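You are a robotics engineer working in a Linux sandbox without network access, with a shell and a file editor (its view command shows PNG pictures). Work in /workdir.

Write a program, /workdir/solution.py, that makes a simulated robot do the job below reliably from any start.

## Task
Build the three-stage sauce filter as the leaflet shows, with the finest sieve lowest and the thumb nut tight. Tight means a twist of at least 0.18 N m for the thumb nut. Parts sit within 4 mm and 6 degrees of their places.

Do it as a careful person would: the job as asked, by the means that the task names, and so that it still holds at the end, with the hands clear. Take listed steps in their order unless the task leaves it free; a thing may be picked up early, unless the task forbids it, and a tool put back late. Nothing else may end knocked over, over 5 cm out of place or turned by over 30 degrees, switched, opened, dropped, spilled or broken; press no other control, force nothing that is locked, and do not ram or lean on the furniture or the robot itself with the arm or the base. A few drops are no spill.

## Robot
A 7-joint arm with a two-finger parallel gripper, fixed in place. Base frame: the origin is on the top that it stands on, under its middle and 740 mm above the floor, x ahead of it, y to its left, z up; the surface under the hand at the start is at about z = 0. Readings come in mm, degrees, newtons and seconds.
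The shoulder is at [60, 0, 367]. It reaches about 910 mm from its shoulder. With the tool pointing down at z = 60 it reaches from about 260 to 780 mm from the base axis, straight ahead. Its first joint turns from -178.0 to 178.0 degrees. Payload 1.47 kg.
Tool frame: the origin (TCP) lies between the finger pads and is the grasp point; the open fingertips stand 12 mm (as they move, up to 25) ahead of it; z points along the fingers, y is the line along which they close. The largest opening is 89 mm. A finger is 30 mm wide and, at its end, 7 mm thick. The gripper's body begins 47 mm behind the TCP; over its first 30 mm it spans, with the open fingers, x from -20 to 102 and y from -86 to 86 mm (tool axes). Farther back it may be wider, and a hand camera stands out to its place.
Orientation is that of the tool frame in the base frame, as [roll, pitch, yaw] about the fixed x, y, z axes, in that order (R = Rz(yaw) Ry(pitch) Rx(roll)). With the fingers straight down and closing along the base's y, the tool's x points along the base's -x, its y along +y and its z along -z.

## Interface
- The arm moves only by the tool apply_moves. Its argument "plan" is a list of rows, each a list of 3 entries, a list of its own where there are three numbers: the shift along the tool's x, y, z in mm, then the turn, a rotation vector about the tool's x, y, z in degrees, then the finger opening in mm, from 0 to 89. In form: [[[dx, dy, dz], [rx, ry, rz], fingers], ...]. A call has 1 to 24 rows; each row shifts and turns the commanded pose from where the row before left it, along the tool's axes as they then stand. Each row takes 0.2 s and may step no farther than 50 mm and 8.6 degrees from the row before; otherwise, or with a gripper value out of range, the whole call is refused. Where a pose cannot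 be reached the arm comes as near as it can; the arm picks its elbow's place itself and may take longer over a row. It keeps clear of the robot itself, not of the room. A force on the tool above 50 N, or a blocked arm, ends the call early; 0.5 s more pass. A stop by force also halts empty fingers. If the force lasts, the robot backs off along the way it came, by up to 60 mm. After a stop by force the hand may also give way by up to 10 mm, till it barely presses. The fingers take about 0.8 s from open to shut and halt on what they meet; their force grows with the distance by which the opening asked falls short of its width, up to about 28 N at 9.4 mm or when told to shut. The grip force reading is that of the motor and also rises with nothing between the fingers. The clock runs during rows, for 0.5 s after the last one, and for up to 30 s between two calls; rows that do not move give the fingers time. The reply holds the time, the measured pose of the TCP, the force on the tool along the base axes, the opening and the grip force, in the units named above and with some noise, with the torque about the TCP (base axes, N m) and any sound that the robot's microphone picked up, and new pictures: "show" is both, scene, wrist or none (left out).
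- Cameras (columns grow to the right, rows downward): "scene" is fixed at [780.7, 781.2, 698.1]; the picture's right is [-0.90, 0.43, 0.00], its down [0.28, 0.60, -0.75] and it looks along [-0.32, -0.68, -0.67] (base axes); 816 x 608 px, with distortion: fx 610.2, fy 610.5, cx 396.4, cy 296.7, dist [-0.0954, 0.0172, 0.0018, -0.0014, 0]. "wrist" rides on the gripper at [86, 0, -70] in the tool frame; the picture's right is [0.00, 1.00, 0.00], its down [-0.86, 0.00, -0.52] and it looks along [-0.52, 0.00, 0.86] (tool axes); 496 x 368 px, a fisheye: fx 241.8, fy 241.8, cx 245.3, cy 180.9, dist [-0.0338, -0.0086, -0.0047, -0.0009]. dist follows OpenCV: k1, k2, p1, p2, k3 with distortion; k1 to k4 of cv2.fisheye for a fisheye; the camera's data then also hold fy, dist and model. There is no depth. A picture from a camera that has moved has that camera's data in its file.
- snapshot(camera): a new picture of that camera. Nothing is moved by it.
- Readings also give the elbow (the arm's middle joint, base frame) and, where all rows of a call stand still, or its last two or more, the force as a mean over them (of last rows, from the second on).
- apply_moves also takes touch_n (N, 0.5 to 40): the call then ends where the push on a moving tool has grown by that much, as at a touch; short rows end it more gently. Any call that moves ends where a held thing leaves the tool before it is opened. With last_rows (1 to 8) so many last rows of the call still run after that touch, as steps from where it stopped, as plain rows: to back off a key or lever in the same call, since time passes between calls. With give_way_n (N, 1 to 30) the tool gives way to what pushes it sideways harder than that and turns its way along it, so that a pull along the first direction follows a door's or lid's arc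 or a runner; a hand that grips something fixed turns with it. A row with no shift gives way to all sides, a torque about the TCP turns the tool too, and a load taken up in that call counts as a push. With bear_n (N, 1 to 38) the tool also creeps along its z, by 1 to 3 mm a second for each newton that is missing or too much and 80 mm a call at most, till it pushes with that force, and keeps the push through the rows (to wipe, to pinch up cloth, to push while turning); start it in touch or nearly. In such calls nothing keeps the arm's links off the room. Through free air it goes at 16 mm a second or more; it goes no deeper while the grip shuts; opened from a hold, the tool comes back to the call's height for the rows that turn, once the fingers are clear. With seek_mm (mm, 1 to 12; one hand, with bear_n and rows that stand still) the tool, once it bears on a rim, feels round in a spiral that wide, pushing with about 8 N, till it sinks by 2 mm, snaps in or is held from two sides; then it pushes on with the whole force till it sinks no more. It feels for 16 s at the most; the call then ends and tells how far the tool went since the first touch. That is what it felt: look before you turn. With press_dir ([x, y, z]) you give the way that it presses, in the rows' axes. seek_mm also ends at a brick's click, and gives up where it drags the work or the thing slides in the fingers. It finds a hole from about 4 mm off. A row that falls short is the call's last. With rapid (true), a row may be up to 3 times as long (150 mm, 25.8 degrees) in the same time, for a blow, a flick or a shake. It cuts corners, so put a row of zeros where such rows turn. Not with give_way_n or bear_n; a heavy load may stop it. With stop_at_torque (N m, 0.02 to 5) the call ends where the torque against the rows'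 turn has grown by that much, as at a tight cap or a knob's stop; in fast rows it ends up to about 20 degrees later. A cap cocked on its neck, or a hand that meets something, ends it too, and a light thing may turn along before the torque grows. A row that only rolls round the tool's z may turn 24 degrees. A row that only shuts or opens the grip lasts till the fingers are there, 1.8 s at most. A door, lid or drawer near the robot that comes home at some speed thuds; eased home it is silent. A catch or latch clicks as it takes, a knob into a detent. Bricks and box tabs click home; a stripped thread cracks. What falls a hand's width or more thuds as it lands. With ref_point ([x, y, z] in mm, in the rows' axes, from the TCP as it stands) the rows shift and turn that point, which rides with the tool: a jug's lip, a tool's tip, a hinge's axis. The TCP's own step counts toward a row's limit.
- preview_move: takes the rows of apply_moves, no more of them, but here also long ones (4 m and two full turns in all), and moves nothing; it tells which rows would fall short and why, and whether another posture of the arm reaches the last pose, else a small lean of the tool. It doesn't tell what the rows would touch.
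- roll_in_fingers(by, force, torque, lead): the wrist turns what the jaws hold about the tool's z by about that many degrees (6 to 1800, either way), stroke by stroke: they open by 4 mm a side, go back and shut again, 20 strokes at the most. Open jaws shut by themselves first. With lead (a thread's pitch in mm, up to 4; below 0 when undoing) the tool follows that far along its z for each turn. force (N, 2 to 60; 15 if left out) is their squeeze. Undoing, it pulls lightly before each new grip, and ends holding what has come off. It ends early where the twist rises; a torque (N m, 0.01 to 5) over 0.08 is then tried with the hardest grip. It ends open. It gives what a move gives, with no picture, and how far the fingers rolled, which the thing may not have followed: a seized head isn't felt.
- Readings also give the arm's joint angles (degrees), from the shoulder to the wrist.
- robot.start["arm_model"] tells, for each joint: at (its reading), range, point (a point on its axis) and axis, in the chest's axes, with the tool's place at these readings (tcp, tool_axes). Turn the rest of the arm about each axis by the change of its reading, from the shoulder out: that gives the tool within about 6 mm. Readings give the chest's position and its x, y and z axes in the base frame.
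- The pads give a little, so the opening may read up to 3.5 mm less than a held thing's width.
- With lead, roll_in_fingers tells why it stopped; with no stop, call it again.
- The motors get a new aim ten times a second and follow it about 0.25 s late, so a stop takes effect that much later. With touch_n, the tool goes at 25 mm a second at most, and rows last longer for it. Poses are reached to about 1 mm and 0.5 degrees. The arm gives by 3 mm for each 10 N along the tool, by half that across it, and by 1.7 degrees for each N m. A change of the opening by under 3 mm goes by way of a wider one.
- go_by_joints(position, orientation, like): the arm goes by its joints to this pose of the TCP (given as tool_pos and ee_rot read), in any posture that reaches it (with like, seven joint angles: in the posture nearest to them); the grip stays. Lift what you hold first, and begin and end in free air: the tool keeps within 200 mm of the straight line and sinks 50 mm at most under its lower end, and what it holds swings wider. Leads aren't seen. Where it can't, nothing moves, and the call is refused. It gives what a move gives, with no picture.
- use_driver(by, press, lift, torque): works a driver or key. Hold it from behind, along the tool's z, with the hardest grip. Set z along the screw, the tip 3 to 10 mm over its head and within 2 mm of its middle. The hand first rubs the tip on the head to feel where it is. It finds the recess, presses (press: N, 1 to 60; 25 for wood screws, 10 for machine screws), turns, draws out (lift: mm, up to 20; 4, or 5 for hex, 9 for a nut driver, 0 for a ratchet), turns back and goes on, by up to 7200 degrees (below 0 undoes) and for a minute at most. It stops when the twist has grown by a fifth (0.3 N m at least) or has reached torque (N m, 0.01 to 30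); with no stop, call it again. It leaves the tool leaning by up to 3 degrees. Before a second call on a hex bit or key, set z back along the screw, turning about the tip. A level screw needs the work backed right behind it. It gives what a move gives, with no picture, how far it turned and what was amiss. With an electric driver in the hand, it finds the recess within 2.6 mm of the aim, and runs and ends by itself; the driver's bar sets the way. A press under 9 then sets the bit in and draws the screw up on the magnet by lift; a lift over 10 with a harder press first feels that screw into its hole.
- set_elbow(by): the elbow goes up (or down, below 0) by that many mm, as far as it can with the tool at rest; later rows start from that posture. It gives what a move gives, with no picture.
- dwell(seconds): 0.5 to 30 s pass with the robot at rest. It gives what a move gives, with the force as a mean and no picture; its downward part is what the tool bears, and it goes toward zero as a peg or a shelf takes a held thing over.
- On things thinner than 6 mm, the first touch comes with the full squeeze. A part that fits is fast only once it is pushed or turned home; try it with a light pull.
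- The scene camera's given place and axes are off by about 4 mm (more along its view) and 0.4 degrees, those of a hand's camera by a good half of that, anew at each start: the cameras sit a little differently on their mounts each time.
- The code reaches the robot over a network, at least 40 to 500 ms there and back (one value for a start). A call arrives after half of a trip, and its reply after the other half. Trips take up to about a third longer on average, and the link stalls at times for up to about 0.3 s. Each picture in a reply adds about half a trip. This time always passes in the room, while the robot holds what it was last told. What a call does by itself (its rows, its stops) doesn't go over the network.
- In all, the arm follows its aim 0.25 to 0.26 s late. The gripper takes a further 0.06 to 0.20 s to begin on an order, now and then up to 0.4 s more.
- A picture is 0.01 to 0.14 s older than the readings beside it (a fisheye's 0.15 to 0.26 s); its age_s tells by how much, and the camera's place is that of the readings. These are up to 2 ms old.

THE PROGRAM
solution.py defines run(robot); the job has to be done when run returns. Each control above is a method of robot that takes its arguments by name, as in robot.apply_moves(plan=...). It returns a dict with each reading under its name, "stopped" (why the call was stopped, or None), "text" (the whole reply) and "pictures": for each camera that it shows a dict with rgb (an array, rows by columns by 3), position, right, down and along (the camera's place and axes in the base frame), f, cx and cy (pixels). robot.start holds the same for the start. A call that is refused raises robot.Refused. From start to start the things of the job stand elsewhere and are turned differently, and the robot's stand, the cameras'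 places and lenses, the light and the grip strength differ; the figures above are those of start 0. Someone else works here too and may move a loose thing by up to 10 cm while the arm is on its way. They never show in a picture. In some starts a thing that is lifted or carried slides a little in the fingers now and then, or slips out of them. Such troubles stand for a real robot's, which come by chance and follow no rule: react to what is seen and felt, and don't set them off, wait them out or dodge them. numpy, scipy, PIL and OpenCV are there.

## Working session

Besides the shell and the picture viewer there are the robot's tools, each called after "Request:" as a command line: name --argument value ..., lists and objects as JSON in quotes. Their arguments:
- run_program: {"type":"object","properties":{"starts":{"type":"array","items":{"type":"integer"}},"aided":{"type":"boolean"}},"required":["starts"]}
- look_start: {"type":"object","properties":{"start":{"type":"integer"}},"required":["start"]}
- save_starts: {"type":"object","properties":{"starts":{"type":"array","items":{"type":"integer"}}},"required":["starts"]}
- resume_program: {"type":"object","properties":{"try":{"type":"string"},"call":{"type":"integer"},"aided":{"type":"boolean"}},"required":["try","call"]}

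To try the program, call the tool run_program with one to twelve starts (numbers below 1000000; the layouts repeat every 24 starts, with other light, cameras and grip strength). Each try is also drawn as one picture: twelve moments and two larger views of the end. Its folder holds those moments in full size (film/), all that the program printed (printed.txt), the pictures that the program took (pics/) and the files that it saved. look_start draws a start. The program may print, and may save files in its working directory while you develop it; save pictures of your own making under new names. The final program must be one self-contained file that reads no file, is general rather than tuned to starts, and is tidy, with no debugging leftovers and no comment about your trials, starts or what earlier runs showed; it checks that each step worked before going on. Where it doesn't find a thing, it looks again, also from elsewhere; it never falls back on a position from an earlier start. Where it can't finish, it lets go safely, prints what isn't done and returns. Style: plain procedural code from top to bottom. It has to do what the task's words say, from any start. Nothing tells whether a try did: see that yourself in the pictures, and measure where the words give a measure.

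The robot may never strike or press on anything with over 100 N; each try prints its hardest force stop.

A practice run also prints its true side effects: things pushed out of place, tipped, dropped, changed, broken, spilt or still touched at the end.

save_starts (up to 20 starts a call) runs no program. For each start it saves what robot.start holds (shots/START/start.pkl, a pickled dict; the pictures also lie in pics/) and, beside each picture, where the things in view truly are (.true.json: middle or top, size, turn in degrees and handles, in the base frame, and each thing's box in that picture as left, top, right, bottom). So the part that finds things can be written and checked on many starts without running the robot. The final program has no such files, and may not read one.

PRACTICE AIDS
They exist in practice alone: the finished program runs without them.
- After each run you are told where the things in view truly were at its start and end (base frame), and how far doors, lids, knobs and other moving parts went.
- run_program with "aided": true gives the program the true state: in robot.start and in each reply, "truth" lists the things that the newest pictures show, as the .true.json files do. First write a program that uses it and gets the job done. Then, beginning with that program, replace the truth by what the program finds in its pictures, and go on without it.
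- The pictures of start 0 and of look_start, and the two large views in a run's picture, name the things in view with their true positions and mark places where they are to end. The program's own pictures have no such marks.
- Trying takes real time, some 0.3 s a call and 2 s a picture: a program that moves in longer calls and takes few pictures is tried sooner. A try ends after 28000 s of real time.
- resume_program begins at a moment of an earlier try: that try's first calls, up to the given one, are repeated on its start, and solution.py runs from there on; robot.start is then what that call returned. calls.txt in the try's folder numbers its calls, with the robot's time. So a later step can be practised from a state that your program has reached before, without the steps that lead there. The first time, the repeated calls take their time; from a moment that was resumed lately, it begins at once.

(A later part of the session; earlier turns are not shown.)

```bash
cd /workdir && cat src/a_geom.py src/b_kin.py src/c_shapes.py src/d_view.py
```

```text
from functools import lru_cache

import numpy as np
import cv2
from scipy.spatial.transform import Rotation

UP = np.array([0.0, 0.0, 1.0])
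DOWNWARD = np.diag([1.0, -1.0, -1.0])


# ---------------------------------------------------------------- geometry

def unit(v):
    v = np.asarray(v, float)
    return v / (np.linalg.norm(v, axis=-1, keepdims=True) + 1e-12)


def turn(axis, degrees):
    """Rotation matrix for a turn about an axis."""
    return cv2.Rodrigues(unit(axis) * np.radians(degrees))[0]


def rotvec(R):
    """Rotation vector of a matrix, in degrees."""
    return Rotation.from_matrix(R).as_rotvec(degrees=True)


def angle(a, b):
    return float(np.degrees(np.arccos(np.clip(unit(a) @ unit(b), -1, 1))))


def swing(a, b):
    """The shortest rotation that takes direction a to direction b."""
    axis = np.cross(a, b)
    if np.linalg.norm(axis) < 1e-9:
        axis = np.cross(a, [0.31, 0.83, 0.46])
    return turn(axis, angle(a, b))


def heading(degrees):
    return np.array([np.cos(np.radians(degrees)), np.sin(np.radians(degrees)), 0.0])


def bearing(v):
    return float(np.degrees(np.arctan2(v[1], v[0])))


def frame(R=np.eye(3), p=(0, 0, 0)):
    T = np.eye(4)
    T[:3, :3] = R
    T[:3, 3] = p
    return T


def inverse(T):
    return frame(T[:3, :3].T, -T[:3, :3].T @ T[:3, 3])


def carry(T, points):
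    return np.asarray(points, float) @ T[:3, :3].T + T[:3, 3]


def shifted(T, v):
    return frame(T[:3, :3], T[:3, 3] + v)


# ---------------------------------------------------------------- the arm's kinematics

UPPER_ARM = np.array([52.5, 0.0, 293.0])
FOREARM = np.array([-77.5, 0.0, 342.5])
WRIST = np.array([-76.0, 0.0, 246.8])
FLANGE = np.diag([-1.0, -1.0, 1.0])
arm = {}


def learn_arm(start):
    model = start["arm_model"]
    arm["shoulder"] = np.array(start["chest position"]) + model["point"][1]
    arm["range"] = np.array(model["range"])


def about_y(q):
    c, s, o = np.cos(q), np.sin(q), np.zeros_like(q)
    return np.stack([c, o, s, o, o + 1, o, -s, o, c], -1).reshape(*np.shape(q), 3, 3)


def about_z(q):
    c, s, o = np.cos(q), np.sin(q), np.zeros_like(q)
    return np.stack([c, -s, o, s, c, o, o, o, o + 1], -1).reshape(*np.shape(q), 3, 3)


def forward(joints):
    """Tool poses and points along the arm for rows of joint angles."""
    q = np.radians(np.atleast_2d(joints)).T
    R3 = about_z(q[0]) @ about_y(q[1]) @ about_z(q[2])
    R4 = R3 @ about_y(q[3])
    R6 = R4 @ about_z(q[4]) @ about_y(q[5])
    elbow = arm["shoulder"] + R3 @ UPPER_ARM
    wrist = elbow + R4 @ FOREARM
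    T = np.tile(np.eye(4), (q.shape[1], 1, 1))
    T[:, :3, :3] = R6 @ about_z(q[6]) @ FLANGE
    T[:, :3, 3] = wrist + R6 @ WRIST
    back = R4[:, :, 2]
    links = [elbow, wrist - 280 * back, wrist - 210 * back, wrist - 140 * back, wrist - 70 * back, wrist,
             wrist + R6 @ [-76.0, 0, 0], wrist + R6 @ [-76.0, 0, 60]]
    return T, np.stack(links, 1)


def postures(T, rolls=np.arange(-172.0, 173.0, 4.0)):
    """All joint angles that give a tool pose, one family for each angle of the last joint."""
    q7 = np.radians(np.tile(rolls, 2))
    R6 = T[:3, :3] @ FLANGE @ about_z(-q7)
    d = T[:3, 3] - R6 @ WRIST - arm["shoulder"]
    l1, l2 = np.linalg.norm(UPPER_ARM), np.linalg.norm(FOREARM)
    a1, a2 = np.arctan2(UPPER_ARM[0], UPPER_ARM[2]), np.arctan2(FOREARM[0], FOREARM[2])
    bend = ((d * d).sum(1) - l1 * l1 - l2 * l2) / (2 * l1 * l2)
    q4 = a1 - a2 + np.arccos(np.clip(bend, -1, 1))
    a, b = l1 * np.sin(a1 - q4) + FOREARM[0], l1 * np.cos(a1 - q4) + FOREARM[2]
    d6 = np.einsum("nji,nj->ni", R6, d)
    sine = -d6[:, 1] / a
    q5 = np.arcsin(np.clip(sine, -1, 1))
    q5[len(rolls):] = np.pi - q5[len(rolls):]
    q6 = np.arctan2(a * np.cos(q5), b) - np.arctan2(d6[:, 0], d6[:, 2])
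    R3 = R6 @ about_y(-q6) @ about_z(-q5) @ about_y(-q4)
    q1 = np.arctan2(R3[:, 1, 2], R3[:, 0, 2])
    q2 = np.arccos(np.clip(R3[:, 2, 2], -1, 1))
    q3 = np.arctan2(R3[:, 2, 1], -R3[:, 2, 0])
    q = np.stack([q1, q2, q3, q4, q5, q6, q7], 1)[(abs(bend) < 1) & (abs(sine) < 1)]
    q = np.vstack([q, q * [1, -1, 1, 1, 1, 1, 1] + [np.pi, 0, np.pi, 0, 0, 0, 0]])
    q = (np.degrees(q) + 180) % 360 - 180
    return q[((q > arm["range"][:, 0] + 3) & (q < arm["range"][:, 1] - 3)).all(1) & (q[:, 3] < 173)]


def strain(q):
    """How awkward postures are: twisted links, joints near their ends, a stretched or folded elbow or wrist."""
    room = np.minimum(q - arm["range"][:, 0], arm["range"][:, 1] - q)
    twisted = (q[:, 0] / 110) ** 4 + (q[:, 2] / 70) ** 2 + (q[:, 4] / 70) ** 2
    bent = np.maximum(0, [(58 - q[:, 3]) / 14, (q[:, 3] - 162) / 5, (abs(q[:, 4]) - 90) / 12, (-25 - q[:, 5]) / 15]) ** 2
    return twisted + (np.maximum(0, 1 - room / 25) ** 2).sum(1) * 4 + bent.sum(0)


# ---------------------------------------------------------------- shapes

def lathe(profile, x=0.0, rings=None):
    """A solid of revolution about z from a closed (radius, height) outline; rings picks the corners that show."""
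    profile = np.array(profile, float)
    r, z = profile.T
    spans = {(z[r >= radius].min(), z[r >= radius].max()): radius for radius in np.unique(r)}
    return {"profile": profile, "at": np.array([x, 0.0, 0.0]), "rings": range(len(profile)) if rings is None else rings,
            "drums": [(radius, *span) for span, radius in spans.items()]}


def block(x0, x1, y0, y1, z0, z1):
    return np.array([[x0, y0, z0], [x1, y1, z1]], float)


def corners(box):
    return np.array([[box[i, 0], box[j, 1], box[k, 2]] for i in (0, 1) for j in (0, 1) for k in (0, 1)])


def box_lines(box):
    c = corners(box)
    return [(c[i], c[i | bit]) for i in range(8) for bit in (1, 2, 4) if not i & bit]


def loop(*points):
    return list(zip(points, points[1:] + points[:1]))


def shape(lathes=(), blocks=(), lines=(), step=2.5, clear=False):
    """A thing's solids, with points and tangents along the edges that a camera may see."""
    points, tangents = [], []
    for solid in lathes:
        for r, z in solid["profile"][list(solid["rings"])]:
            a = np.linspace(0, 2 * np.pi, int(2 * np.pi * r / step), endpoint=False)
            points.append(np.stack([r * np.cos(a), r * np.sin(a), z + 0 * a], 1) + solid["at"])
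            tangents.append(np.stack([-np.sin(a), np.cos(a), 0 * a], 1))
    for a, b in lines:
        a, b = np.array(a, float), np.array(b, float)
        n = max(1, int(np.linalg.norm(b - a) / step))
        points.append(a + (np.arange(n)[:, None] + 0.5) / n * (b - a))
        tangents.append(np.tile(unit(b - a), (n, 1)))
    return {"lathes": lathes, "blocks": blocks, "points": np.vstack(points), "tangents": np.vstack(tangents),
            "step": step, "clear": clear}


def hits(form, origins, rays):
    """How far each ray goes till it meets the shape (in the shape's axes); inf where it misses."""
    first = np.full(len(rays), np.inf)
    with np.errstate(divide="ignore", invalid="ignore"):
        for box in form["blocks"]:
            a, b = (box[0] - origins) / rays, (box[1] - origins) / rays
            enter, leave = np.minimum(a, b).max(1), np.maximum(a, b).min(1)
            first = np.where((enter < leave) & (leave > 0), np.minimum(first, np.maximum(enter, 0)), first)
        for solid in form["lathes"]:
            o = np.broadcast_to(origins - solid["at"], rays.shape)
            r0, z0 = solid["profile"].T
            r1, z1 = np.roll(solid["profile"], -1, 0).T
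            dd = (rays[:, :2] ** 2).sum(1)[:, None]
            od = (o[:, :2] * rays[:, :2]).sum(1)[:, None]
            oo = (o[:, :2] ** 2).sum(1)[:, None]
            flat = z0 == z1
            t = (z0[flat] - o[:, 2:]) / rays[:, 2:]
            r = np.sqrt(np.maximum(oo + 2 * od * t + dd * t * t, 0))
            met = (t > 0) & ((r - r0[flat]) * (r - r1[flat]) <= 0)
            first = np.minimum(first, np.where(met, t, np.inf).min(1, initial=np.inf))
            r0, r1, z0, z1 = r0[~flat], r1[~flat], z0[~flat], z1[~flat]
            slope = (r1 - r0) / (z1 - z0)
            ro, rd = r0 + slope * (o[:, 2:] - z0), slope * rays[:, 2:]
            a, b = dd - rd * rd, od - ro * rd
            root = np.sqrt(b * b - a * (oo - ro * ro))
            for t in ((-b - root) / a, (-b + root) / a):
                z = o[:, 2:] + t * rays[:, 2:]
                first = np.minimum(first, np.where((t > 0) & ((z - z0) * (z - z1) <= 0), t, np.inf).min(1))
    return first


def contour(form, eye):
    """Edge points and tangents of a shape that are seen from a place, both in the shape's axes."""
    points, tangents = [form["points"]], [form["tangents"]]
    for solid in form["lathes"]:
        e = eye - solid["at"]
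        outline = solid["profile"]
        for (r0, z0), (r1, z1) in zip(outline, np.roll(outline, -1, 0)):
            n = int(np.hypot(r1 - r0, z1 - z0) / form["step"])
            if z1 <= z0 or n == 0:
                continue
            c = (r0 + (r1 - r0) / (z1 - z0) * (e[2] - z0)) / (np.hypot(e[0], e[1]) + 1e-9)
            for side in (-1, 1) if abs(c) < 1 else ():
                a = np.arctan2(e[1], e[0]) + side * np.arccos(c)
                p0, p1 = np.array([r0 * np.cos(a), r0 * np.sin(a), z0]), np.array([r1 * np.cos(a), r1 * np.sin(a), z1])
                points.append(p0 + (np.arange(n)[:, None] + 0.5) / n * (p1 - p0) + solid["at"])
                tangents.append(np.tile(unit(p1 - p0), (n, 1)))
    points, tangents = np.vstack(points), np.vstack(tangents)
    if form["clear"]:
        return points, tangents
    rays = unit(eye - points)
    seen = np.isinf(hits(form, points + 0.3 * rays, rays))
    return points[seen], tangents[seen]


# ---------------------------------------------------------------- pictures

def project(view, points):
    """Pixel places of points in the base frame."""
    c = (points - view["T"][:3, 3]) @ view["T"][:3, :3]
    k = view["dist"]
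    if view["fisheye"]:
        r = np.hypot(c[..., 0], c[..., 1]) + 1e-9
        a = np.minimum(np.arctan2(r, c[..., 2]), 1.4)
        s = a * a
        xy = c[..., :2] * (a * (1 + s * (k[0] + s * (k[1] + s * (k[2] + s * k[3])))) / r)[..., None]
    else:
        depth = np.maximum(c[..., 2], 0.8 * np.hypot(c[..., 0], c[..., 1]) + 1e-9)
        x, y = c[..., 0] / depth, c[..., 1] / depth
        s = x * x + y * y
        g = 1 + s * (k[0] + s * (k[1] + s * k[4]))
        xy = np.stack([x * g + 2 * k[2] * x * y + k[3] * (s + 2 * x * x),
                       y * g + 2 * k[3] * x * y + k[2] * (s + 2 * y * y)], -1)
    return xy * view["f"] + view["centre"]


def sample(image, uv):
    """An image's values at pixel places; zero outside it."""
    flat = uv.reshape(-1, 2).astype(np.float32)
    padded = np.zeros((len(flat) // 1000 + 1, 1000, 2), np.float32)
    padded.reshape(-1, 2)[:len(flat)] = flat
    values = cv2.remap(image, padded, None, cv2.INTER_LINEAR)
    return values.reshape(-1, *image.shape[2:])[:len(flat)].reshape(*uv.shape[:-1], *image.shape[2:])


def blur(image, sigma):
    return cv2.GaussianBlur(image, (0, 0), sigma)


def base_view(picture):
    axes = np.array([picture["right"], picture["down"], picture["along"]]).T
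    view = {"rgb": picture["rgb"], "T": frame(Rotation.from_matrix(axes).as_matrix(), picture["position"]),
            "f": np.array([picture["f"], picture["fy"]]), "centre": np.array([picture["cx"], picture["cy"]]),
            "dist": picture["dist"], "fisheye": picture["model"] == "fisheye", "fields": {}}
    image = blur(picture["rgb"].astype(np.float32), 0.6)
    gx, gy = cv2.Scharr(image, -1, 1, 0) / 32, cv2.Scharr(image, -1, 0, 1) / 32
    view["tensor"] = np.stack([(gx * gx).mean(2), (gx * gy).mean(2), (gy * gy).mean(2)], -1)
    energy = view["tensor"][..., 0] + view["tensor"][..., 2]
    view["floor"] = (3 * np.median(energy) + (0.006 * (blur(image.mean(2), 3) + 30)) ** 2).astype(np.float32)
    view["free"] = np.ones(energy.shape, np.float32)
    return view


def field(view, sigma):
    """Which way the picture's edges run, as the cosine and sine of twice the angle, smoothed by about sigma pixels."""
    level = int(np.clip(np.round(2 * np.log2(sigma)), -1, 6))
    if level not in view["fields"]:
        xx, xy, yy = np.moveaxis(view["tensor"], -1, 0)
        ways = np.stack([xx - yy, 2 * xy], -1) * (view["free"] / (xx + yy + view["floor"]))[..., None]
        view["fields"][level] = blur(ways, 2 ** (level / 2))
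    return view["fields"][level]


def edges_in(view, form, T):
    """The shape's seen edge points: in the base frame, in pixels, their pixel normals and their length in pixels."""
    points, tangents = contour(form, carry(inverse(T), view["T"][:3, 3]))
    points = carry(T, points)
    uv = project(view, points)
    along = project(view, points + tangents @ T[:3, :3].T) - uv
    length = np.linalg.norm(along, axis=1) * form["step"]
    keep = sample(view["free"], uv) > 0.99
    for screen, place in view.get("screens", ()):
        local, eye = carry(inverse(place), points), carry(inverse(place), view["T"][:3, 3])
        rays = unit(eye - local)
        keep &= np.isinf(hits(screen, local + 0.5 * rays, rays))
    return points[keep], uv[keep], unit(along[keep])[:, ::-1] * [1, -1], length[keep]


def edge_peaks(view, uv, normals, reach):
    """Along each normal: where the picture has edges that run the right way, and how clear and sharp they are (0 to 1)."""
    steps = np.arange(-reach - 2.5, reach + 2.6, 0.5)
    places = uv[:, None] + steps[:, None] * normals[:, None]
    tensor = sample(view["tensor"], places)
    nx, ny = normals[:, :1], normals[:, 1:]
    across = tensor[..., 0] * nx * nx + 2 * tensor[..., 1] * nx * ny + tensor[..., 2] * ny * ny
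    energy = tensor[..., 0] + tensor[..., 2]
    clarity = np.clip((5 * across - 4 * energy) / (energy + sample(view["floor"], uv)[:, None]), 0, 1)
    g = np.sqrt(np.maximum(across, 0))
    left, mid, right = g[:, 4:-6], g[:, 5:-5], g[:, 6:-4]
    peak = (mid > left) & (mid >= right)
    sharp = np.clip(2.2 - 3.3 * np.minimum(g[:, :-10], g[:, 10:]) / (mid + 1e-6), 0, 1)
    offsets = steps[5:-5] + 0.25 * (left - right) / np.minimum(left - 2 * mid + right, -1e-6) * peak
    return offsets, clarity[:, 5:-5] * peak * sharp * (sample(view["free"], places[:, 5:-5]) > 0.99)


def pixel_slopes(view, points, normals, pivot):
    """How far edge points move along their pixel normals for a shift (mm) and a turn (degrees) about the pivot."""
    uv = project(view, points)
    shift = np.stack([((project(view, points + e) - uv) * normals).sum(1) for e in np.eye(3)], 1)
    return np.hstack([shift, np.radians(np.cross(points - pivot, shift))])


def moved(T, delta, pivot):
    R = turn(delta[3:], np.linalg.norm(delta[3:]))
    return frame(R @ T[:3, :3], R @ (T[:3, 3] - pivot) + pivot + delta[:3])


def matches(offsets, clarity, expected, width):
    """The likeliest edge for each point, and how much it is believed."""
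    belief = clarity * np.exp(-0.5 * ((offsets - expected[:, None]) / width) ** 2)
    total = belief.sum(1)
    return (belief * offsets).sum(1) / (total + 1e-9), total / (total + 0.25)


def fit(form, T, views, slack, widths=(2.5, 1.5, 1.0, 0.7)):
    """Moves a shape onto the pictures' edges. slack: how far it may be off, as 3 shifts and 3 turns (base axes)."""
    middle = form["points"].mean(0)
    prior = np.diag(1 / np.array(slack, float) ** 2)
    gone = np.zeros(6)
    for width in widths:
        pivot = carry(T, middle)
        rows = []
        for view in views:
            points, uv, normals, length = edges_in(view, form, T)
            if len(points):
                rows.append((pixel_slopes(view, points, normals, pivot), np.minimum(length, 3) / 6,
                             *edge_peaks(view, uv, normals, np.ceil(2.5 * width + 1))))
        if not rows:
            break
        slopes, weight, offsets, clarity = (np.concatenate(column) for column in zip(*rows))
        delta = np.zeros(6)
        for _ in range(4):
            target, belief = matches(offsets, clarity, slopes @ delta, width)
            w = slopes.T * (weight * belief / width ** 2)
            delta = np.linalg.solve(w @ slopes + prior, w @ target - prior @ gone)
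        gone += delta
        T = moved(T, delta, pivot)
    return T


def support(view, form, T):
    """The length in pixels of the shape's edges in a view, and how much of it the picture bears out.
    That counts for less if it all runs one way, as the edge of something else may."""
    _, uv, normals, length = edges_in(view, form, T)
    if not len(uv):
        return np.zeros(2)
    offsets, clarity = edge_peaks(view, uv, normals, 2)
    borne = length * (clarity * np.exp(-0.5 * (offsets / 0.9) ** 2)).max(1)
    ways = (normals @ np.array([heading(a)[:2] for a in range(0, 180, 15)]).T) ** 4
    share = borne.sum() / length.sum() + 1e-6
    weakest = ((borne @ ways + 5 * share) / (length @ ways + 5)).min() / share
    return np.array([length.sum(), borne.sum() * min(1, 0.35 + 1.2 * weakest)])


def calibrate(views, things, spread, widths=(2.5, 1.5, 1.0, 0.7)):
    """Finds the error of a camera's mount (a pose in its own axes) together with the poses of things.
    Each thing is [shape, pose, slack]; a pose of None stands for the hand."""
    mount = inverse(views[0]["told"]) @ views[0]["T"]
    slack = np.concatenate([spread] + [thing[2] for thing in things])
    prior = np.diag(1 / slack ** 2)
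    gone = np.zeros(len(slack))
    gone[:6] = [*mount[:3, 3], *rotvec(mount[:3, :3])]
    for width in widths:
        rows = []
        for view in views:
            R, eye = view["T"][:3, :3], view["T"][:3, 3]
            for i, (form, T, _) in enumerate(things):
                seen, T = (view, T) if T is not None else (dict(view, free=view["lens"]), view["tool"])
                points, uv, normals, length = edges_in(seen, form, T)
                if not len(points):
                    continue
                slopes = np.zeros((len(points), len(slack)))
                slopes[:, :6] = -(pixel_slopes(view, points, normals, eye).reshape(-1, 2, 3) @ R).reshape(-1, 6)
                slopes[:, 6 * i + 6:6 * i + 12] = pixel_slopes(view, points, normals, T[:3, 3])
                rows.append((slopes, np.minimum(length, 3) / 6,
                             *edge_peaks(seen, uv, normals, np.ceil(2.5 * width + 1))))
        slopes, weight, offsets, clarity = (np.concatenate(column) for column in zip(*rows))
        delta = np.zeros(len(slack))
        for _ in range(6):
            target, belief = matches(offsets, clarity, slopes @ delta, width)
            w = slopes.T * (weight * belief / width ** 2)
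            delta = np.linalg.solve(w @ slopes + prior, w @ target - prior @ gone)
        gone += delta
        mount = mount @ moved(np.eye(4), delta[:6], np.zeros(3))
        for view in views:
            view["T"] = view["told"] @ mount
        for i, thing in enumerate(things):
            if thing[1] is not None:
                thing[1] = moved(thing[1], delta[6 * i + 6:6 * i + 12], thing[1][:3, 3])
    return mount
```

```bash
cd /workdir && cat src/e_parts.py src/f_find.py
```

```text
# ---------------------------------------------------------------- the things of the job (origin: bottom middle)

def rectangle(x0, x1, y0, y1, z):
    return loop((x0, y0, z), (x1, y0, z), (x1, y1, z), (x0, y1, z))


def hoop(r, z, x=0.0, n=24):
    return np.array([r * heading(a) + [x, 0, z] for a in np.arange(n) * 360 / n])


SEAT = 83.0
POST = block(-5.7, 5.7, -5.7, 5.7, 13, 119)
BASE = block(-26, 128.7, -59.7, 59.7, 0, 13)
HUB = block(-12.8, 12.8, -12.8, 12.8, 0, 25.8)
SIEVE = shape([lathe([(22, 0), (25.3, 0), (25.3, 6.8), (28.7, 6.8), (28.5, 23.9), (26, 24.2), (26, 8.5), (0, 8.5), (0, 7),
                      (22, 7)], rings=[1, 3, 4, 5])])
BOARD = shape(blocks=[block(-95, 95, -140, 140, 0, 10)], lines=rectangle(-95, 95, -140, 140, 10), step=8)
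FORM = {
    "stand": shape([lathe([(28.5, 13), (31.5, 13), (31.5, 17), (28.5, 17)], SEAT),
                    lathe([(0, 119), (3.8, 119), (3.8, 129), (0, 129)], rings=[2])], [BASE, POST],
                   rectangle(*BASE[:, 0], *BASE[:, 1], 13) + box_lines(POST)),
    "jar": shape([lathe([(0, 0), (26.3, 0), (26.7, 2), (26.7, 51), (22.9, 58), (22.9, 63), (22.7, 64), (0, 64)],
                        rings=[1, 6])], clear=True),
    "sleeve": shape([lathe([(9.3, 0), (13.1, 0), (13.1, 82), (9.3, 82)])]),
    "arm": shape([lathe([(22.5, 0.4), (33.8, 0.4), (33.8, 7.8), (22.5, 7.8)], SEAT)], [HUB, block(12.8, 52, -8.8, 8.8, 0, 7.8)],
                 box_lines(HUB) + rectangle(-6.3, 6.3, -6.3, 6.3, 25.8)
                 + [((12.8, y, z), (50, y, z)) for y in (-8.8, 8.8) for z in (0, 7.8)]),
    "nut": shape([lathe([(0, 10), (4.5, 10), (4.5, 0), (11.2, 0), (11.2, 10), (15.6, 10), (15.6, 22.9), (0, 22.9)],
                        rings=[2, 3, 5, 6])], step=1.5),
    "funnel": shape([lathe([(4, 0), (6, 0), (6, 15), (20.5, 31.5), (20.5, 34), (28.8, 34), (28.8, 51.6), (26.2, 51.6),
                            (26.2, 37.5), (19.2, 36.8), (4, 15)], rings=[1, 5, 6, 7, 8, 9])]),
    "blue": SIEVE,
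    "yellow": SIEVE,
    "red": SIEVE,
    "cup": shape([lathe([(22, 0), (25.1, 0), (25.1, 7.8), (29, 7.8), (29, 42.9), (26.1, 42.9), (26.1, 9), (22.2, 9)],
                        rings=[1, 3, 4, 5, 7])]),
    "plate": shape([lathe([(0, 0), (24.3, 0), (24.7, 2.4), (2.7, 2.4), (2.7, 17), (6.1, 17), (6.1, 30.4), (0, 30.4)],
                          rings=[1, 2, 5, 6])], step=2),
    "lid": shape([lathe([(0, 0), (25.3, 0), (25.3, 7.8), (29.7, 7.8), (29.9, 9.8), (8, 9.8), (9.6, 12.5), (9.7, 25.2),
                         (8, 27), (0, 27)], rings=[1, 3, 4, 6, 7])], step=2),
    "holder": shape([lathe([(21, 0), (27.5, 0), (27.5, 36), (21, 36)], rings=[1, 2, 3])]),
    "leaflet": shape(lines=loop((0, -210, 2), (0, 210, 2), (152, 210, 265), (152, -210, 265)), step=10),
    "left board": BOARD,
    "right board": BOARD,
}

# Each thing's colour, and points that have this colour from whatever side they are seen.
SKIN = {
    "stand": ("green", np.vstack([hoop(45, 13, 60), hoop(18, 13, 60, 8)])),
    "jar": ("pale", hoop(15, 30)),
    "sleeve": ("black", np.vstack([hoop(9, z, n=6) for z in (8, 30, 52, 74)])),
    "arm": ("green", np.vstack([hoop(28, 4, SEAT, 12), hoop(9, 12, n=8), hoop(4, 4, 35, 4)])),
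    "nut": ("black", hoop(11, 16)),
    "funnel": ("pale", hoop(27.5, 48)),
    "blue": ("blue", hoop(27.5, 21)),
    "yellow": ("yellow", hoop(27.5, 21)),
    "red": ("red", hoop(27.5, 21)),
    "cup": ("pale", hoop(27.5, 39)),
    "plate": ("black", hoop(3, 24)),
    "lid": ("black", hoop(6, 19)),
    "holder": ("brown", hoop(24, 28)),
    "leaflet": ("white", np.array([[152 * k, y, 265 * k] for k in (0.03, 0.4, 0.95) for y in range(-200, 201, 50)])),
    "left board": ("wood", hoop(80, 10)),
    "right board": ("wood", hoop(80, 10)),
}

# The tilts at which a part may come to rest after a fall.
TUMBLED = {"jar": (90, 180), "nut": (180,), "funnel": (56, 90, 180), "blue": (90, 180), "yellow": (90, 180),
           "red": (90, 180), "cup": (90, 180), "plate": (124,), "lid": (143, 180)}

# What gives a thing away: level rings of a colour, or of edges, with their height and their inner and outer radius.
CLUE = {
    "stand": [("green", 13, -9, 55)],
    "jar": [("edge", 1, 24, 29), ("edge", 64, 20, 25)],
    "sleeve": [("black", 15, -9, 12)],
    "arm": [("green", 6, 23, 33), ("edge", 8, 31, 36), ("edge", 4, 20, 25)],
    "nut": [("black", 18, -9, 14)],
    "funnel": [("edge", 52, 25, 30)],
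    "blue": [("blue", 20, 24, 30)],
    "yellow": [("yellow", 20, 24, 30)],
    "red": [("red", 20, 24, 30)],
    "cup": [("edge", 43, 25, 30)],
    "plate": [("edge", 2, 22, 28), ("black", 24, -9, 6)],
    "lid": [("edge", 10, 27, 33), ("black", 20, -9, 9)],
    "holder": [("brown", 30, 21, 28)],
}

# Ranges of log(red / green), log(blue / green) and brightness, all measured against the table top.
TINT = {
    "blue": [(-9, 0.1), (0.3, 9), (0, 9)],
    "yellow": [(0.12, 0.55), (-9, -0.4), (0.2, 9)],
    "red": [(0.55, 9), (-0.4, 9), (0, 9)],
    "brown": [(0.3, 0.8), (-0.8, -0.1), (0.1, 1.1)],
    "black": [(-0.08, 0.3), (-0.2, 0.3), (-1, 0.68)],
    "green": [(-9, 0.02), (-0.15, 0.25), (-1, 0.75)],
    "pale": [(-0.25, 0.32), (-0.3, 0.28), (0.45, 9)],
    "wood": [(0.12, 0.35), (-0.35, -0.02), (0.5, 9)],
    "white": [(0.02, 0.25), (0.03, 0.3), (0.8, 9)],
}


def box_gap(box, points):
    x, y, z = (np.maximum(box[0, k] - points[..., k], points[..., k] - box[1, k]) for k in range(3))
    inside = np.minimum(np.maximum(np.maximum(x, y), z), 0)
    return np.sqrt(np.maximum(x, 0) ** 2 + np.maximum(y, 0) ** 2 + np.maximum(z, 0) ** 2) + inside


def drum_gap(radius, low, high, points):
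    a, b = np.hypot(points[..., 0], points[..., 1]) - radius, abs(points[..., 2] - (low + high) / 2) - (high - low) / 2
    return np.hypot(np.maximum(a, 0), np.maximum(b, 0)) + np.minimum(np.maximum(a, b), 0)


def gap(name, T, points):
    """Distance of points from a thing, taken as solid; below zero inside it."""
    p = carry(inverse(T), points)
    if name == "leaflet":
        return np.maximum(box_gap(block(0, 193, -210, 210, -50, 265), p), p @ [-0.867, 0, 0.498])
    gaps = [box_gap(box, p) for box in FORM[name]["blocks"]]
    gaps += [drum_gap(*drum, p - solid["at"]) for solid in FORM[name]["lathes"] for drum in solid["drums"]]
    return np.min(gaps, 0)


PLINTH = block(-145, 145, -132, 212, 62, 102)
WALL = [block(365, 900, -2000, 2000, -100, 2000), block(140, 900, -2000, 2000, 660, 2000)]
table = {}


def robot_gap(points):
    """Distance of points from the robot's own plate and column."""
    return np.minimum(box_gap(PLINTH, points), drum_gap(66, 0, 450, points - [60, 0, 0]))


def fixture_gap(points):
    """Distance of points from the pole on the robot's plate, the wall behind the table and the shelf on it."""
    gaps = [drum_gap(32, 100, 1500, points - [-97, 177, 0])]
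    gaps += [box_gap(box, carry(inverse(table["middle"]), points)) for box in WALL if table]
    return np.min(gaps, 0)


def fingertip(opening):
    """How far the fingertips stand ahead of the TCP."""
    return np.sqrt(55 ** 2 - (opening / 2 - 9) ** 2) - 30.04


def pads(opening):
    h, t = opening / 2, fingertip(opening)
    return [block(-15, 15, h, h + 7, t - 39, t), block(-15, 15, -h - 7, -h, t - 39, t)]


def fingers(opening):
    h, t = opening / 2, fingertip(opening)
    boxes = [block(-9, 9, h + 7, h + 13, t - 39, t - 11), block(-14, 14, h, h + 17, t - 55, t - 38),
             block(-8, 8, h + 10, h + 30, t - 75, t - 46), block(-8, 8, h + 10, h + 52 - h / 4.5, t - 100, t - 60)]
    return pads(opening) + boxes + [np.sort(box * [1, -1, 1], 0) for box in boxes]


PALM = [block(-20, 20, -52, 52, -77, -47), block(-38, 38, -52, 52, -152, -77), block(-38, 38, -38, 38, -250, -152),
        block(-57, -33, -17, 17, -119, -82), block(70, 109, -19, 19, -102, -64), block(30, 85, -15, 15, -135, -85)]
FINGER_EDGES = shape(lines=[np.array(line) * [1, side, 1] for side in (-1, 1) for line in (
    [(15, 47, 10.4), (15, 50.5, 10.4)], [(12, 44.4, 10.2), (-12, 44.4, 10.2)], [(-15, 44.4, 7), (-15, 44.4, -22)],
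    [(15, 51.7, 10), (15, 51.7, 2)], [(9, 57.4, -3), (9, 57.4, -16)])], step=1.5)


# ---------------------------------------------------------------- finding things

ORDER = ["jar", "sleeve", "arm", "nut", "funnel", "blue", "yellow", "red", "cup", "plate", "lid"]
SEEN, SURE = 0.3, 0.66
cameras = {}
world = {}
fallen = set()
misses = []
PLINTH_EDGES = shape(lines=box_lines(PLINTH), step=20)["points"]


def pose_of(reply):
    return frame(Rotation.from_euler("xyz", reply["ee_rot"], degrees=True).as_matrix(), reply["tool_pos"])


def cover(view, points, margin):
    """Marks the part of a picture that some points enclose as hidden."""
    ahead = unit(points - view["T"][:3, 3]) @ view["T"][:3, 2] > 0.2
    if ahead.any():
        hull = cv2.convexHull(np.round(project(view, points[ahead])).astype(np.int32))
        cv2.fillConvexPoly(view["free"], hull, 0)
        cv2.polylines(view["free"], [hull], True, 0, 2 * margin)


def wrist_view(reply):
    view = base_view(reply["pictures"]["wrist"])
    tool = view["tool"] = pose_of(reply)
    camera = view["camera"] = cameras.setdefault("wrist", {"told": inverse(tool) @ view["T"], "mount": np.eye(4)})
    view["told"] = tool @ camera["told"]
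    view["T"] = view["told"] @ camera["mount"]
    rows, columns = np.indices(view["free"].shape)
    view["free"][np.hypot(columns - view["centre"][0], rows - view["centre"][1]) > 0.97 * view["f"][0]] = 0
    view["lens"] = view["free"].copy()
    for box in fingers(reply["opening"]) + PALM[:1]:
        cover(view, carry(tool, corners(box)), 3)
    view["nearby"] = view["free"].copy()
    cover(view, PLINTH_EDGES, 2)
    return view


def scene_view(reply):
    view = base_view(reply["pictures"]["scene"])
    camera = view["camera"] = cameras.setdefault("scene", {"mount": np.eye(4)})
    view["told"] = view["T"]
    view["T"] = view["told"] @ camera["mount"]
    for box in fingers(reply["opening"]) + PALM:
        cover(view, carry(pose_of(reply), corners(box)), 4)
    links = forward(reply["joint angles"])[1][0]
    for a, b in zip([arm["shoulder"] * [1, 1, 0.3], arm["shoulder"], *links], [arm["shoulder"], *links]):
        cover(view, np.vstack([end + hoop(55, z, n=8) for end in (a, b) for z in (-35, 35)]), 2)
    view["nearby"] = view["free"].copy()
    cover(view, PLINTH_EDGES, 2)
    return view


def nearby(view):
    """A view for things that are nearer than the robot's plate, which then hides nothing."""
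    return dict(view, free=view["nearby"], fields={})


def spots(centre, radius, step):
    """A square grid of places round a centre."""
    x, y = (np.arange(-(r // step), r // step + 1) * step for r in np.broadcast_to(radius, 2))
    return np.stack(np.meshgrid(x, y, [0.0]), -1)[:, :, 0] + centre


def learn_table(views, centre):
    """Notes the colour that the table top has for the camera of these views."""
    places = [project(view, spots(centre, 300, 10)) for view in views]
    colours = [sample(view["rgb"], uv)[sample(view["free"], uv) > 0.99] for view, uv in zip(views, places)]
    views[0]["camera"]["table"] = np.median(np.vstack(colours), 0)


def tinted(view, points, colour):
    """How well points show a colour (0 to 1), and whether they are in view."""
    uv = project(view, points)
    c = (sample(view["rgb"], uv) + 4.0) / (view["camera"]["table"] + 4)
    values = np.log(c[..., 0] / c[..., 1]), np.log(c[..., 2] / c[..., 1]), c.mean(-1)
    inside = [np.clip(np.minimum(v - low, high - v) / 0.08 + 0.5, 0, 1) for v, (low, high) in zip(values, TINT[colour])]
    seen = sample(view["free"], uv) > 0.99
    return np.prod(inside, 0) * seen, seen


def annulus(inner, outer, step):
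    offsets = spots(np.zeros(3), outer + step, step)
    r = np.linalg.norm(offsets, axis=-1)
    weight = np.clip(np.minimum(r - inner, outer - r) / step + 0.5, 0, 1)
    return (weight / weight.sum()).astype(np.float32), offsets


def colour_map(views, grid, step, colour, inner, outer):
    """Where the views agree that a ring or disc of a colour lies, with none of it round about."""
    shown, seen = np.moveaxis(np.array([tinted(view, grid, colour) for view in views], np.float32), 1, 0)
    agreed = ((np.sqrt(shown).sum(0) / (seen.sum(0) + 0.3)) ** 3).astype(np.float32)
    inside, outside = (cv2.filter2D(agreed, -1, annulus(a, b, step)[0])
                       for a, b in ((inner, outer), (outer + 20, outer + 30)))
    return inside - 0.7 * outside


def ring_map(views, grid, step, inner, outer):
    """Where the views show the edge of a level ring."""
    weight, offsets = annulus(inner, outer, step)
    doubled = 2 * np.arctan2(offsets[..., 1], offsets[..., 0])
    total, count = 0, 1.0
    for view in views:
        uv = project(view, grid)
        ways = sample(field(view, 0.5), uv)
        a = 0.5 * np.arctan2(ways[..., 1], ways[..., 0])
        dy, dx = (np.cos(a) * slope[..., 0] + np.sin(a) * slope[..., 1] for slope in np.gradient(uv, axis=(0, 1)))
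        a, clarity = 2 * np.arctan2(dy, dx), np.hypot(ways[..., 0], ways[..., 1])
        for wave in (np.cos, np.sin):
            total += cv2.filter2D((wave(a) * clarity).astype(np.float32), -1, weight * wave(doubled))
        count += cv2.filter2D(sample(view["free"], uv), -1, weight)
    return total / count


def clue_map(name, views, grid, step):
    """Where the views show what gives a thing away, on the table or on a board."""
    score = 0
    for kind, z, inner, outer in CLUE[name]:
        maps = [ring_map(views, grid + (floor + z) * UP, step, inner, outer) if kind == "edge" else
                0.5 * colour_map(views, grid + (floor + z) * UP, step, kind, inner, outer) for floor in (0, 10)]
        best = np.max(maps, 0).astype(np.float32)
        score = score + 0.4 * best + 0.6 * cv2.dilate(best, np.ones((7, 7)))
    return score


def busy_map(views, grid):
    """Where the views show edges that run in all directions, as any small thing has."""
    total, count = 0, 1.0
    for view in views:
        xx, xy, yy = np.moveaxis(view["tensor"], -1, 0)
        weight = view["free"] * (xx + yy) / (xx + yy + 3 * view["floor"]) ** 2
        every, straight, slanted = (blur(part * weight, 11) for part in (xx + yy, xx - yy, 2 * xy))
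        uv = project(view, grid + 25 * UP)
        seen = sample(view["free"], uv)
        total += seen * np.sqrt(np.maximum(sample(every - np.hypot(straight, slanted), uv), 0))
        count += seen
    return total / count


def peaks(name, grid, score, others, most):
    """The places that score highest and that no other thing takes up, the likeliest first."""
    points, score = grid[16:-16, 16:-16].reshape(-1, 3), score[16:-16, 16:-16].ravel()
    score[(robot_gap(points + 82 * UP) < -12) | (np.linalg.norm(points - arm["shoulder"], axis=1) > 980)] = 0
    found, least = [], 0.02
    while len(found) < most and score.max() > least:
        place, best = points[score.argmax()], score.max()
        score[np.linalg.norm(points - place, axis=1) < 0.6 * CLUE[name][0][3] + 18] = 0
        column = place + np.outer([8, 20, 40] if name == "arm" else [20, 40], UP)
        if all(gap(other, T, column).min() > -3 for other, T in others.items()):
            found.append(place)
            least = max(least, 0.3 * best)
    return found


def middle(name):
    """The point of a thing that its clues point at."""
    return np.array({"stand": [50.0, 0, 12], "arm": [SEAT, 0, 4]}.get(name, SKIN[name][1].mean(0)))


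def centre(name):
    points = FORM[name]["points"]
    return (points.min(0) + points.max(0)) / 2 * [name == "arm", 0, 1]


def resting(name, R, pivot, place):
    """A thing's pose with its lowest point at the height of a place and a point of its own right over that."""
    return frame(R, place - R @ pivot * [1, 1, 0] - (FORM[name]["points"] @ R[2]).min() * UP)


def rests(name):
    """Groups of poses in which a thing may have come to rest, its middle over the origin."""
    if name in ("stand", "arm"):
        groups = [[(turn(UP, a), 13 if name == "stand" else 6) for a in range(0, 360, 9)]]
    else:
        leans = {"nut": [(63, 0), (63, 10), (90, 0), (90, 10)], "sleeve": [(90, 3), (76, 0)],
                 "holder": []}.get(name, [(10, 0), (21, 0)])
        groups = [[(np.eye(3), 0), (np.eye(3), 10)],
                  [(turn(heading(a), tilt), z) for tilt, z in leans
                   for a in range(0, 360, {"nut": 30, "sleeve": 15}.get(name, 45))]]
        for tilt in TUMBLED.get(name, ()) if name in fallen else ():
            groups.append([(turn(heading(a), tilt), z) for z in (0, 10) for a in range(0, 360, 360 if tilt == 180 else 20)])
    return [[resting(name, R, middle(name), z * UP) for R, z in group] for group in groups if group]


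def skin_of(name, T):
    """A thing's colour and the points that show it; a knob doesn't show under its disc."""
    return ("pale", hoop(18, 1)) if name in ("plate", "lid") and T[2, 2] < -0.3 else SKIN[name]


def sweep(name, T, views, radius, step):
    """Slides a pose over the table; gives the best score and where it was."""
    offsets = spots(np.zeros(3), radius, step).reshape(-1, 1, 3)
    colour, skin = skin_of(name, T)
    edge, shade, count = np.zeros(len(offsets)), 0, 1e-6
    for view in views:
        points, _, normals, length = edges_in(view, FORM[name], T)
        if len(points) < 20:
            continue
        pick = slice(None, None, len(points) // 70 + 1)
        nx, ny = normals[pick].T
        scale = view["f"][0] / np.linalg.norm(T[:3, 3] - view["T"][:3, 3])
        ways = sample(field(view, 0.6 * step * scale), project(view, points[pick] + offsets))
        edge += (ways[..., 0] * (nx * nx - ny * ny) + ways[..., 1] * 2 * nx * ny) @ length[pick] / length[pick].sum()
        shade += tinted(view, carry(T, skin[::2]) + offsets, colour)[0].mean(1)
        count += 1
    score = edge / (count + 0.5) * (0.3 + shade / count)
    return score.max(), shifted(T, offsets[score.argmax(), 0])


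def hole_shows(T, view):
    """Whether a view shows the dark hole in the nut's underside."""
    hole, face = (sample(view["rgb"], project(view, carry(T, hoop(r, 0)))).mean(1) for r in (2, 8))
    return angle(T[:3, 3] - view["T"][:3, 3], T[:3, 2]) < 60 and hole.mean() < 0.8 * np.percentile(face, 15)


def quality(name, T, views):
    """How well the views bear a pose out: the share of its edges that show, less where its colour is missing."""
    length, shown = np.sum([support(view, FORM[name], T) for view in views], 0)
    colour, skin = skin_of(name, T)
    shade, seen = np.sum([tinted(view, carry(T, skin), colour) for view in views], (0, 2))
    marked = name == "nut" and any(hole_shows(T, view) for view in views)
    return shown / (length + 40) * min(1, 0.3 + shade / (seen + 1e-6)) * (1.5 if marked else 1)


def settle(name, T, views, widths=(2.5, 1.5, 1.0, 0.7)):
    """Fits a pose to the views."""
    if name not in ORDER:
        return fit(FORM[name], T, views, [8, 8, 0.01, 0.01, 0.01, 5], widths)
    return fit(FORM[name], T, views, [5, 5, 4, 3, 3, 10] if name == "nut" else [5, 5, 4, 8, 8, 8], widths)


def quiet(view, things):
    """A view in which the edges of the stand and the boards, where they are among some things, count for nothing."""
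    kept = np.ones_like(view["free"])
    for name, T in things.items():
        if name == "stand" or "board" in name:
            lines = [np.linspace(a, b, 20) for a, b in box_lines(FORM[name]["blocks"][0])]
            for edge in lines + [hoop(30, 15, SEAT, 48)] * (name == "stand"):
                cv2.polylines(kept, [np.round(project(view, carry(T, edge))).astype(np.int32)], False, 0, 4)
    return dict(view, tensor=view["tensor"] * kept[..., None], fields={})


def without(view, things):
    """A view in which some things are covered."""
    view = dict(quiet(view, things), free=view["free"].copy())
    for name, T in things.items():
        if "board" not in name:
            cover(view, carry(T, corners(POST) if name == "stand" else FORM[name]["points"]), 1)
    return view


def in_view(name, T, views):
    """The greatest share of a thing's outline that lies in one of the views."""
    return max(len(edges_in(view, FORM[name], T)[0]) / len(contour(FORM[name], carry(inverse(T), view["T"][:3, 3]))[0])
               for view in views)


def best_near(name, views, place, reach, others):
    """The best pose for a thing round about a place, with its quality."""
    best = (0.0, None)
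    for group in rests(name):
        tries = [sweep(name, shifted(T, place), views, reach, 4 if reach > 20 else 3) for T in group]
        for _, T in sorted(tries, key=lambda one: -one[0])[:1 if len(group) < 3 else 3]:
            T = settle(name, T, views, (3.5, 2.5, 1.5, 1.0, 0.7))
            apart = all(gap(other, pose, carry(T, SKIN[name][1])).min() > -4 for other, pose in others.items())
            if apart and -8 < carry(T, FORM[name]["points"])[:, 2].min() < 25:
                doubts = sum(np.linalg.norm(carry(T, centre(name)) - miss) < 25 for miss in misses)
                q = quality(name, T, views) * min(1, in_view(name, T, views) / 0.65) * 0.75 ** doubts
                best = max(best, (q, T), key=lambda one: one[0])
        if best[0] > SURE and name not in fallen:
            break
    return best


def search(name, views, area):
    """The best pose for a thing, with its quality. The area is a pose on the table with a half length and width."""
    others = {other: T for other, T in world.items() if other != name and {name, other} != {"funnel", "holder"}}
    views = [without(view, others) for view in views]
    grid = carry(area[0], spots(np.zeros(3), np.add(area[1], 40), 2.5))
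    best, reach = (0.0, None), 32 if name in ("sleeve", "stand") else 12
    for place in peaks(name, grid, clue_map(name, views, grid, 2.5), others, 6 if name == "jar" else 4):
        if best[0] < SURE:
            best = max(best, best_near(name, views, place, reach, others), key=lambda one: one[0])
    if name in ORDER and best[0] < (SURE if name in fallen else 0.42):
        for place in peaks(name, grid, busy_map(views, grid), others, 4):
            best = max(best, best_near(name, views, place, max(reach, 24), others), key=lambda one: one[0])
    return best


def search_flat(name, views, guesses, radius):
    """The best pose for a large thing that stands level, near one of some guesses and turned little from it."""
    tries = [sweep(name, guess @ frame(turn(UP, a)), views, radius, 12) for guess in guesses for a in range(-20, 21, 5)]
    poses = [settle(name, T, views, (6, 4, 2.5, 1.5, 1.0)) for _, T in sorted(tries, key=lambda one: -one[0])[:3]]
    return max(((quality(name, T, views), T) for T in poses), key=lambda one: one[0])


def screened(name, T, views):
    """The views, told which things may stand between their camera and a thing."""
    centre, told = carry(T, middle(name)), []
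    for view in views:
        sight = np.linspace(centre, view["T"][:3, 3], 60)
        view = nearby(view) if box_gap(PLINTH, sight).min() > 50 else view
        told.append(dict(view, screens=[(FORM[other], pose) for other, pose in world.items()
                                        if other not in (name, "jar", "leaflet") and "board" not in other
                                        and gap(other, pose, sight).min() < (40 if name in ORDER[3:] else 120)]))
    return told


def grounded(name, T, floor, eye):
    """A pose slid along the line of sight till it rests at a height."""
    sight = carry(T, centre(name)) - eye
    return shifted(T, sight * (floor - carry(T, FORM[name]["points"])[:, 2].min()) / sight[2])


def board_gap(places):
    """How far places on the table lie outside the nearest board; below zero on it."""
    gaps = [box_gap(block(-95, 95, -140, 140, -999, 999), carry(inverse(T), places))
            for name, T in world.items() if "board" in name]
    return np.min(gaps + [np.full(np.shape(places)[:-1], 99.0)], 0)


def floor_under(places):
    """The height of what lies under some places: the stand's base, a board or the table."""
    on_base = box_gap(BASE, carry(inverse(world["stand"]), places) * [1, 1, 0] + 6 * UP) < -2
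    return np.where(on_base, 13, np.where(board_gap(places) < -2, 10, 0))


def refit(name, T, views):
    """Fits a loose thing's pose closely, with its quality. It rests on what is under it, and stands flat there,
    unless the views speak against that."""
    views = screened(name, T, views)
    calm = [quiet(view, world) for view in views]
    free = settle(name, T, calm, (4, 2.5, 1.5, 1.0, 0.7))
    poses = [(0.0, free)]
    if name in ORDER:
        level = np.r_[0, 0, 0, rotvec(swing(free[:3, 2], UP * np.sign(free[2, 2])))]
        flat = abs(free[2, 2]) > 0.87
        guess = moved(free, level, carry(free, centre(name))) if flat else free
        for floor in (0, 10, 12 if name == "funnel" else 13):
            rest = grounded(name, guess, floor, views[0]["T"][:3, 3])
            rest = fit(FORM[name], rest, calm, [4, 4, 0.01] + [0.01 if flat else 1.5] * 2 + [5], (2.5, 1.5, 1.0, 0.7))
            points = carry(rest, FORM[name]["points"])
            astray = abs((points[:, 2] - floor_under(points)).min()) > 2.5
            poses.append(((0.15 if name == "nut" and flat else 0.05) - 0.12 * astray, rest))
    _, q, T = max(((bonus + q, q, T) for bonus, T in poses for q in [quality(name, T, views)]), key=lambda one: one[0])
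    return q, T
```

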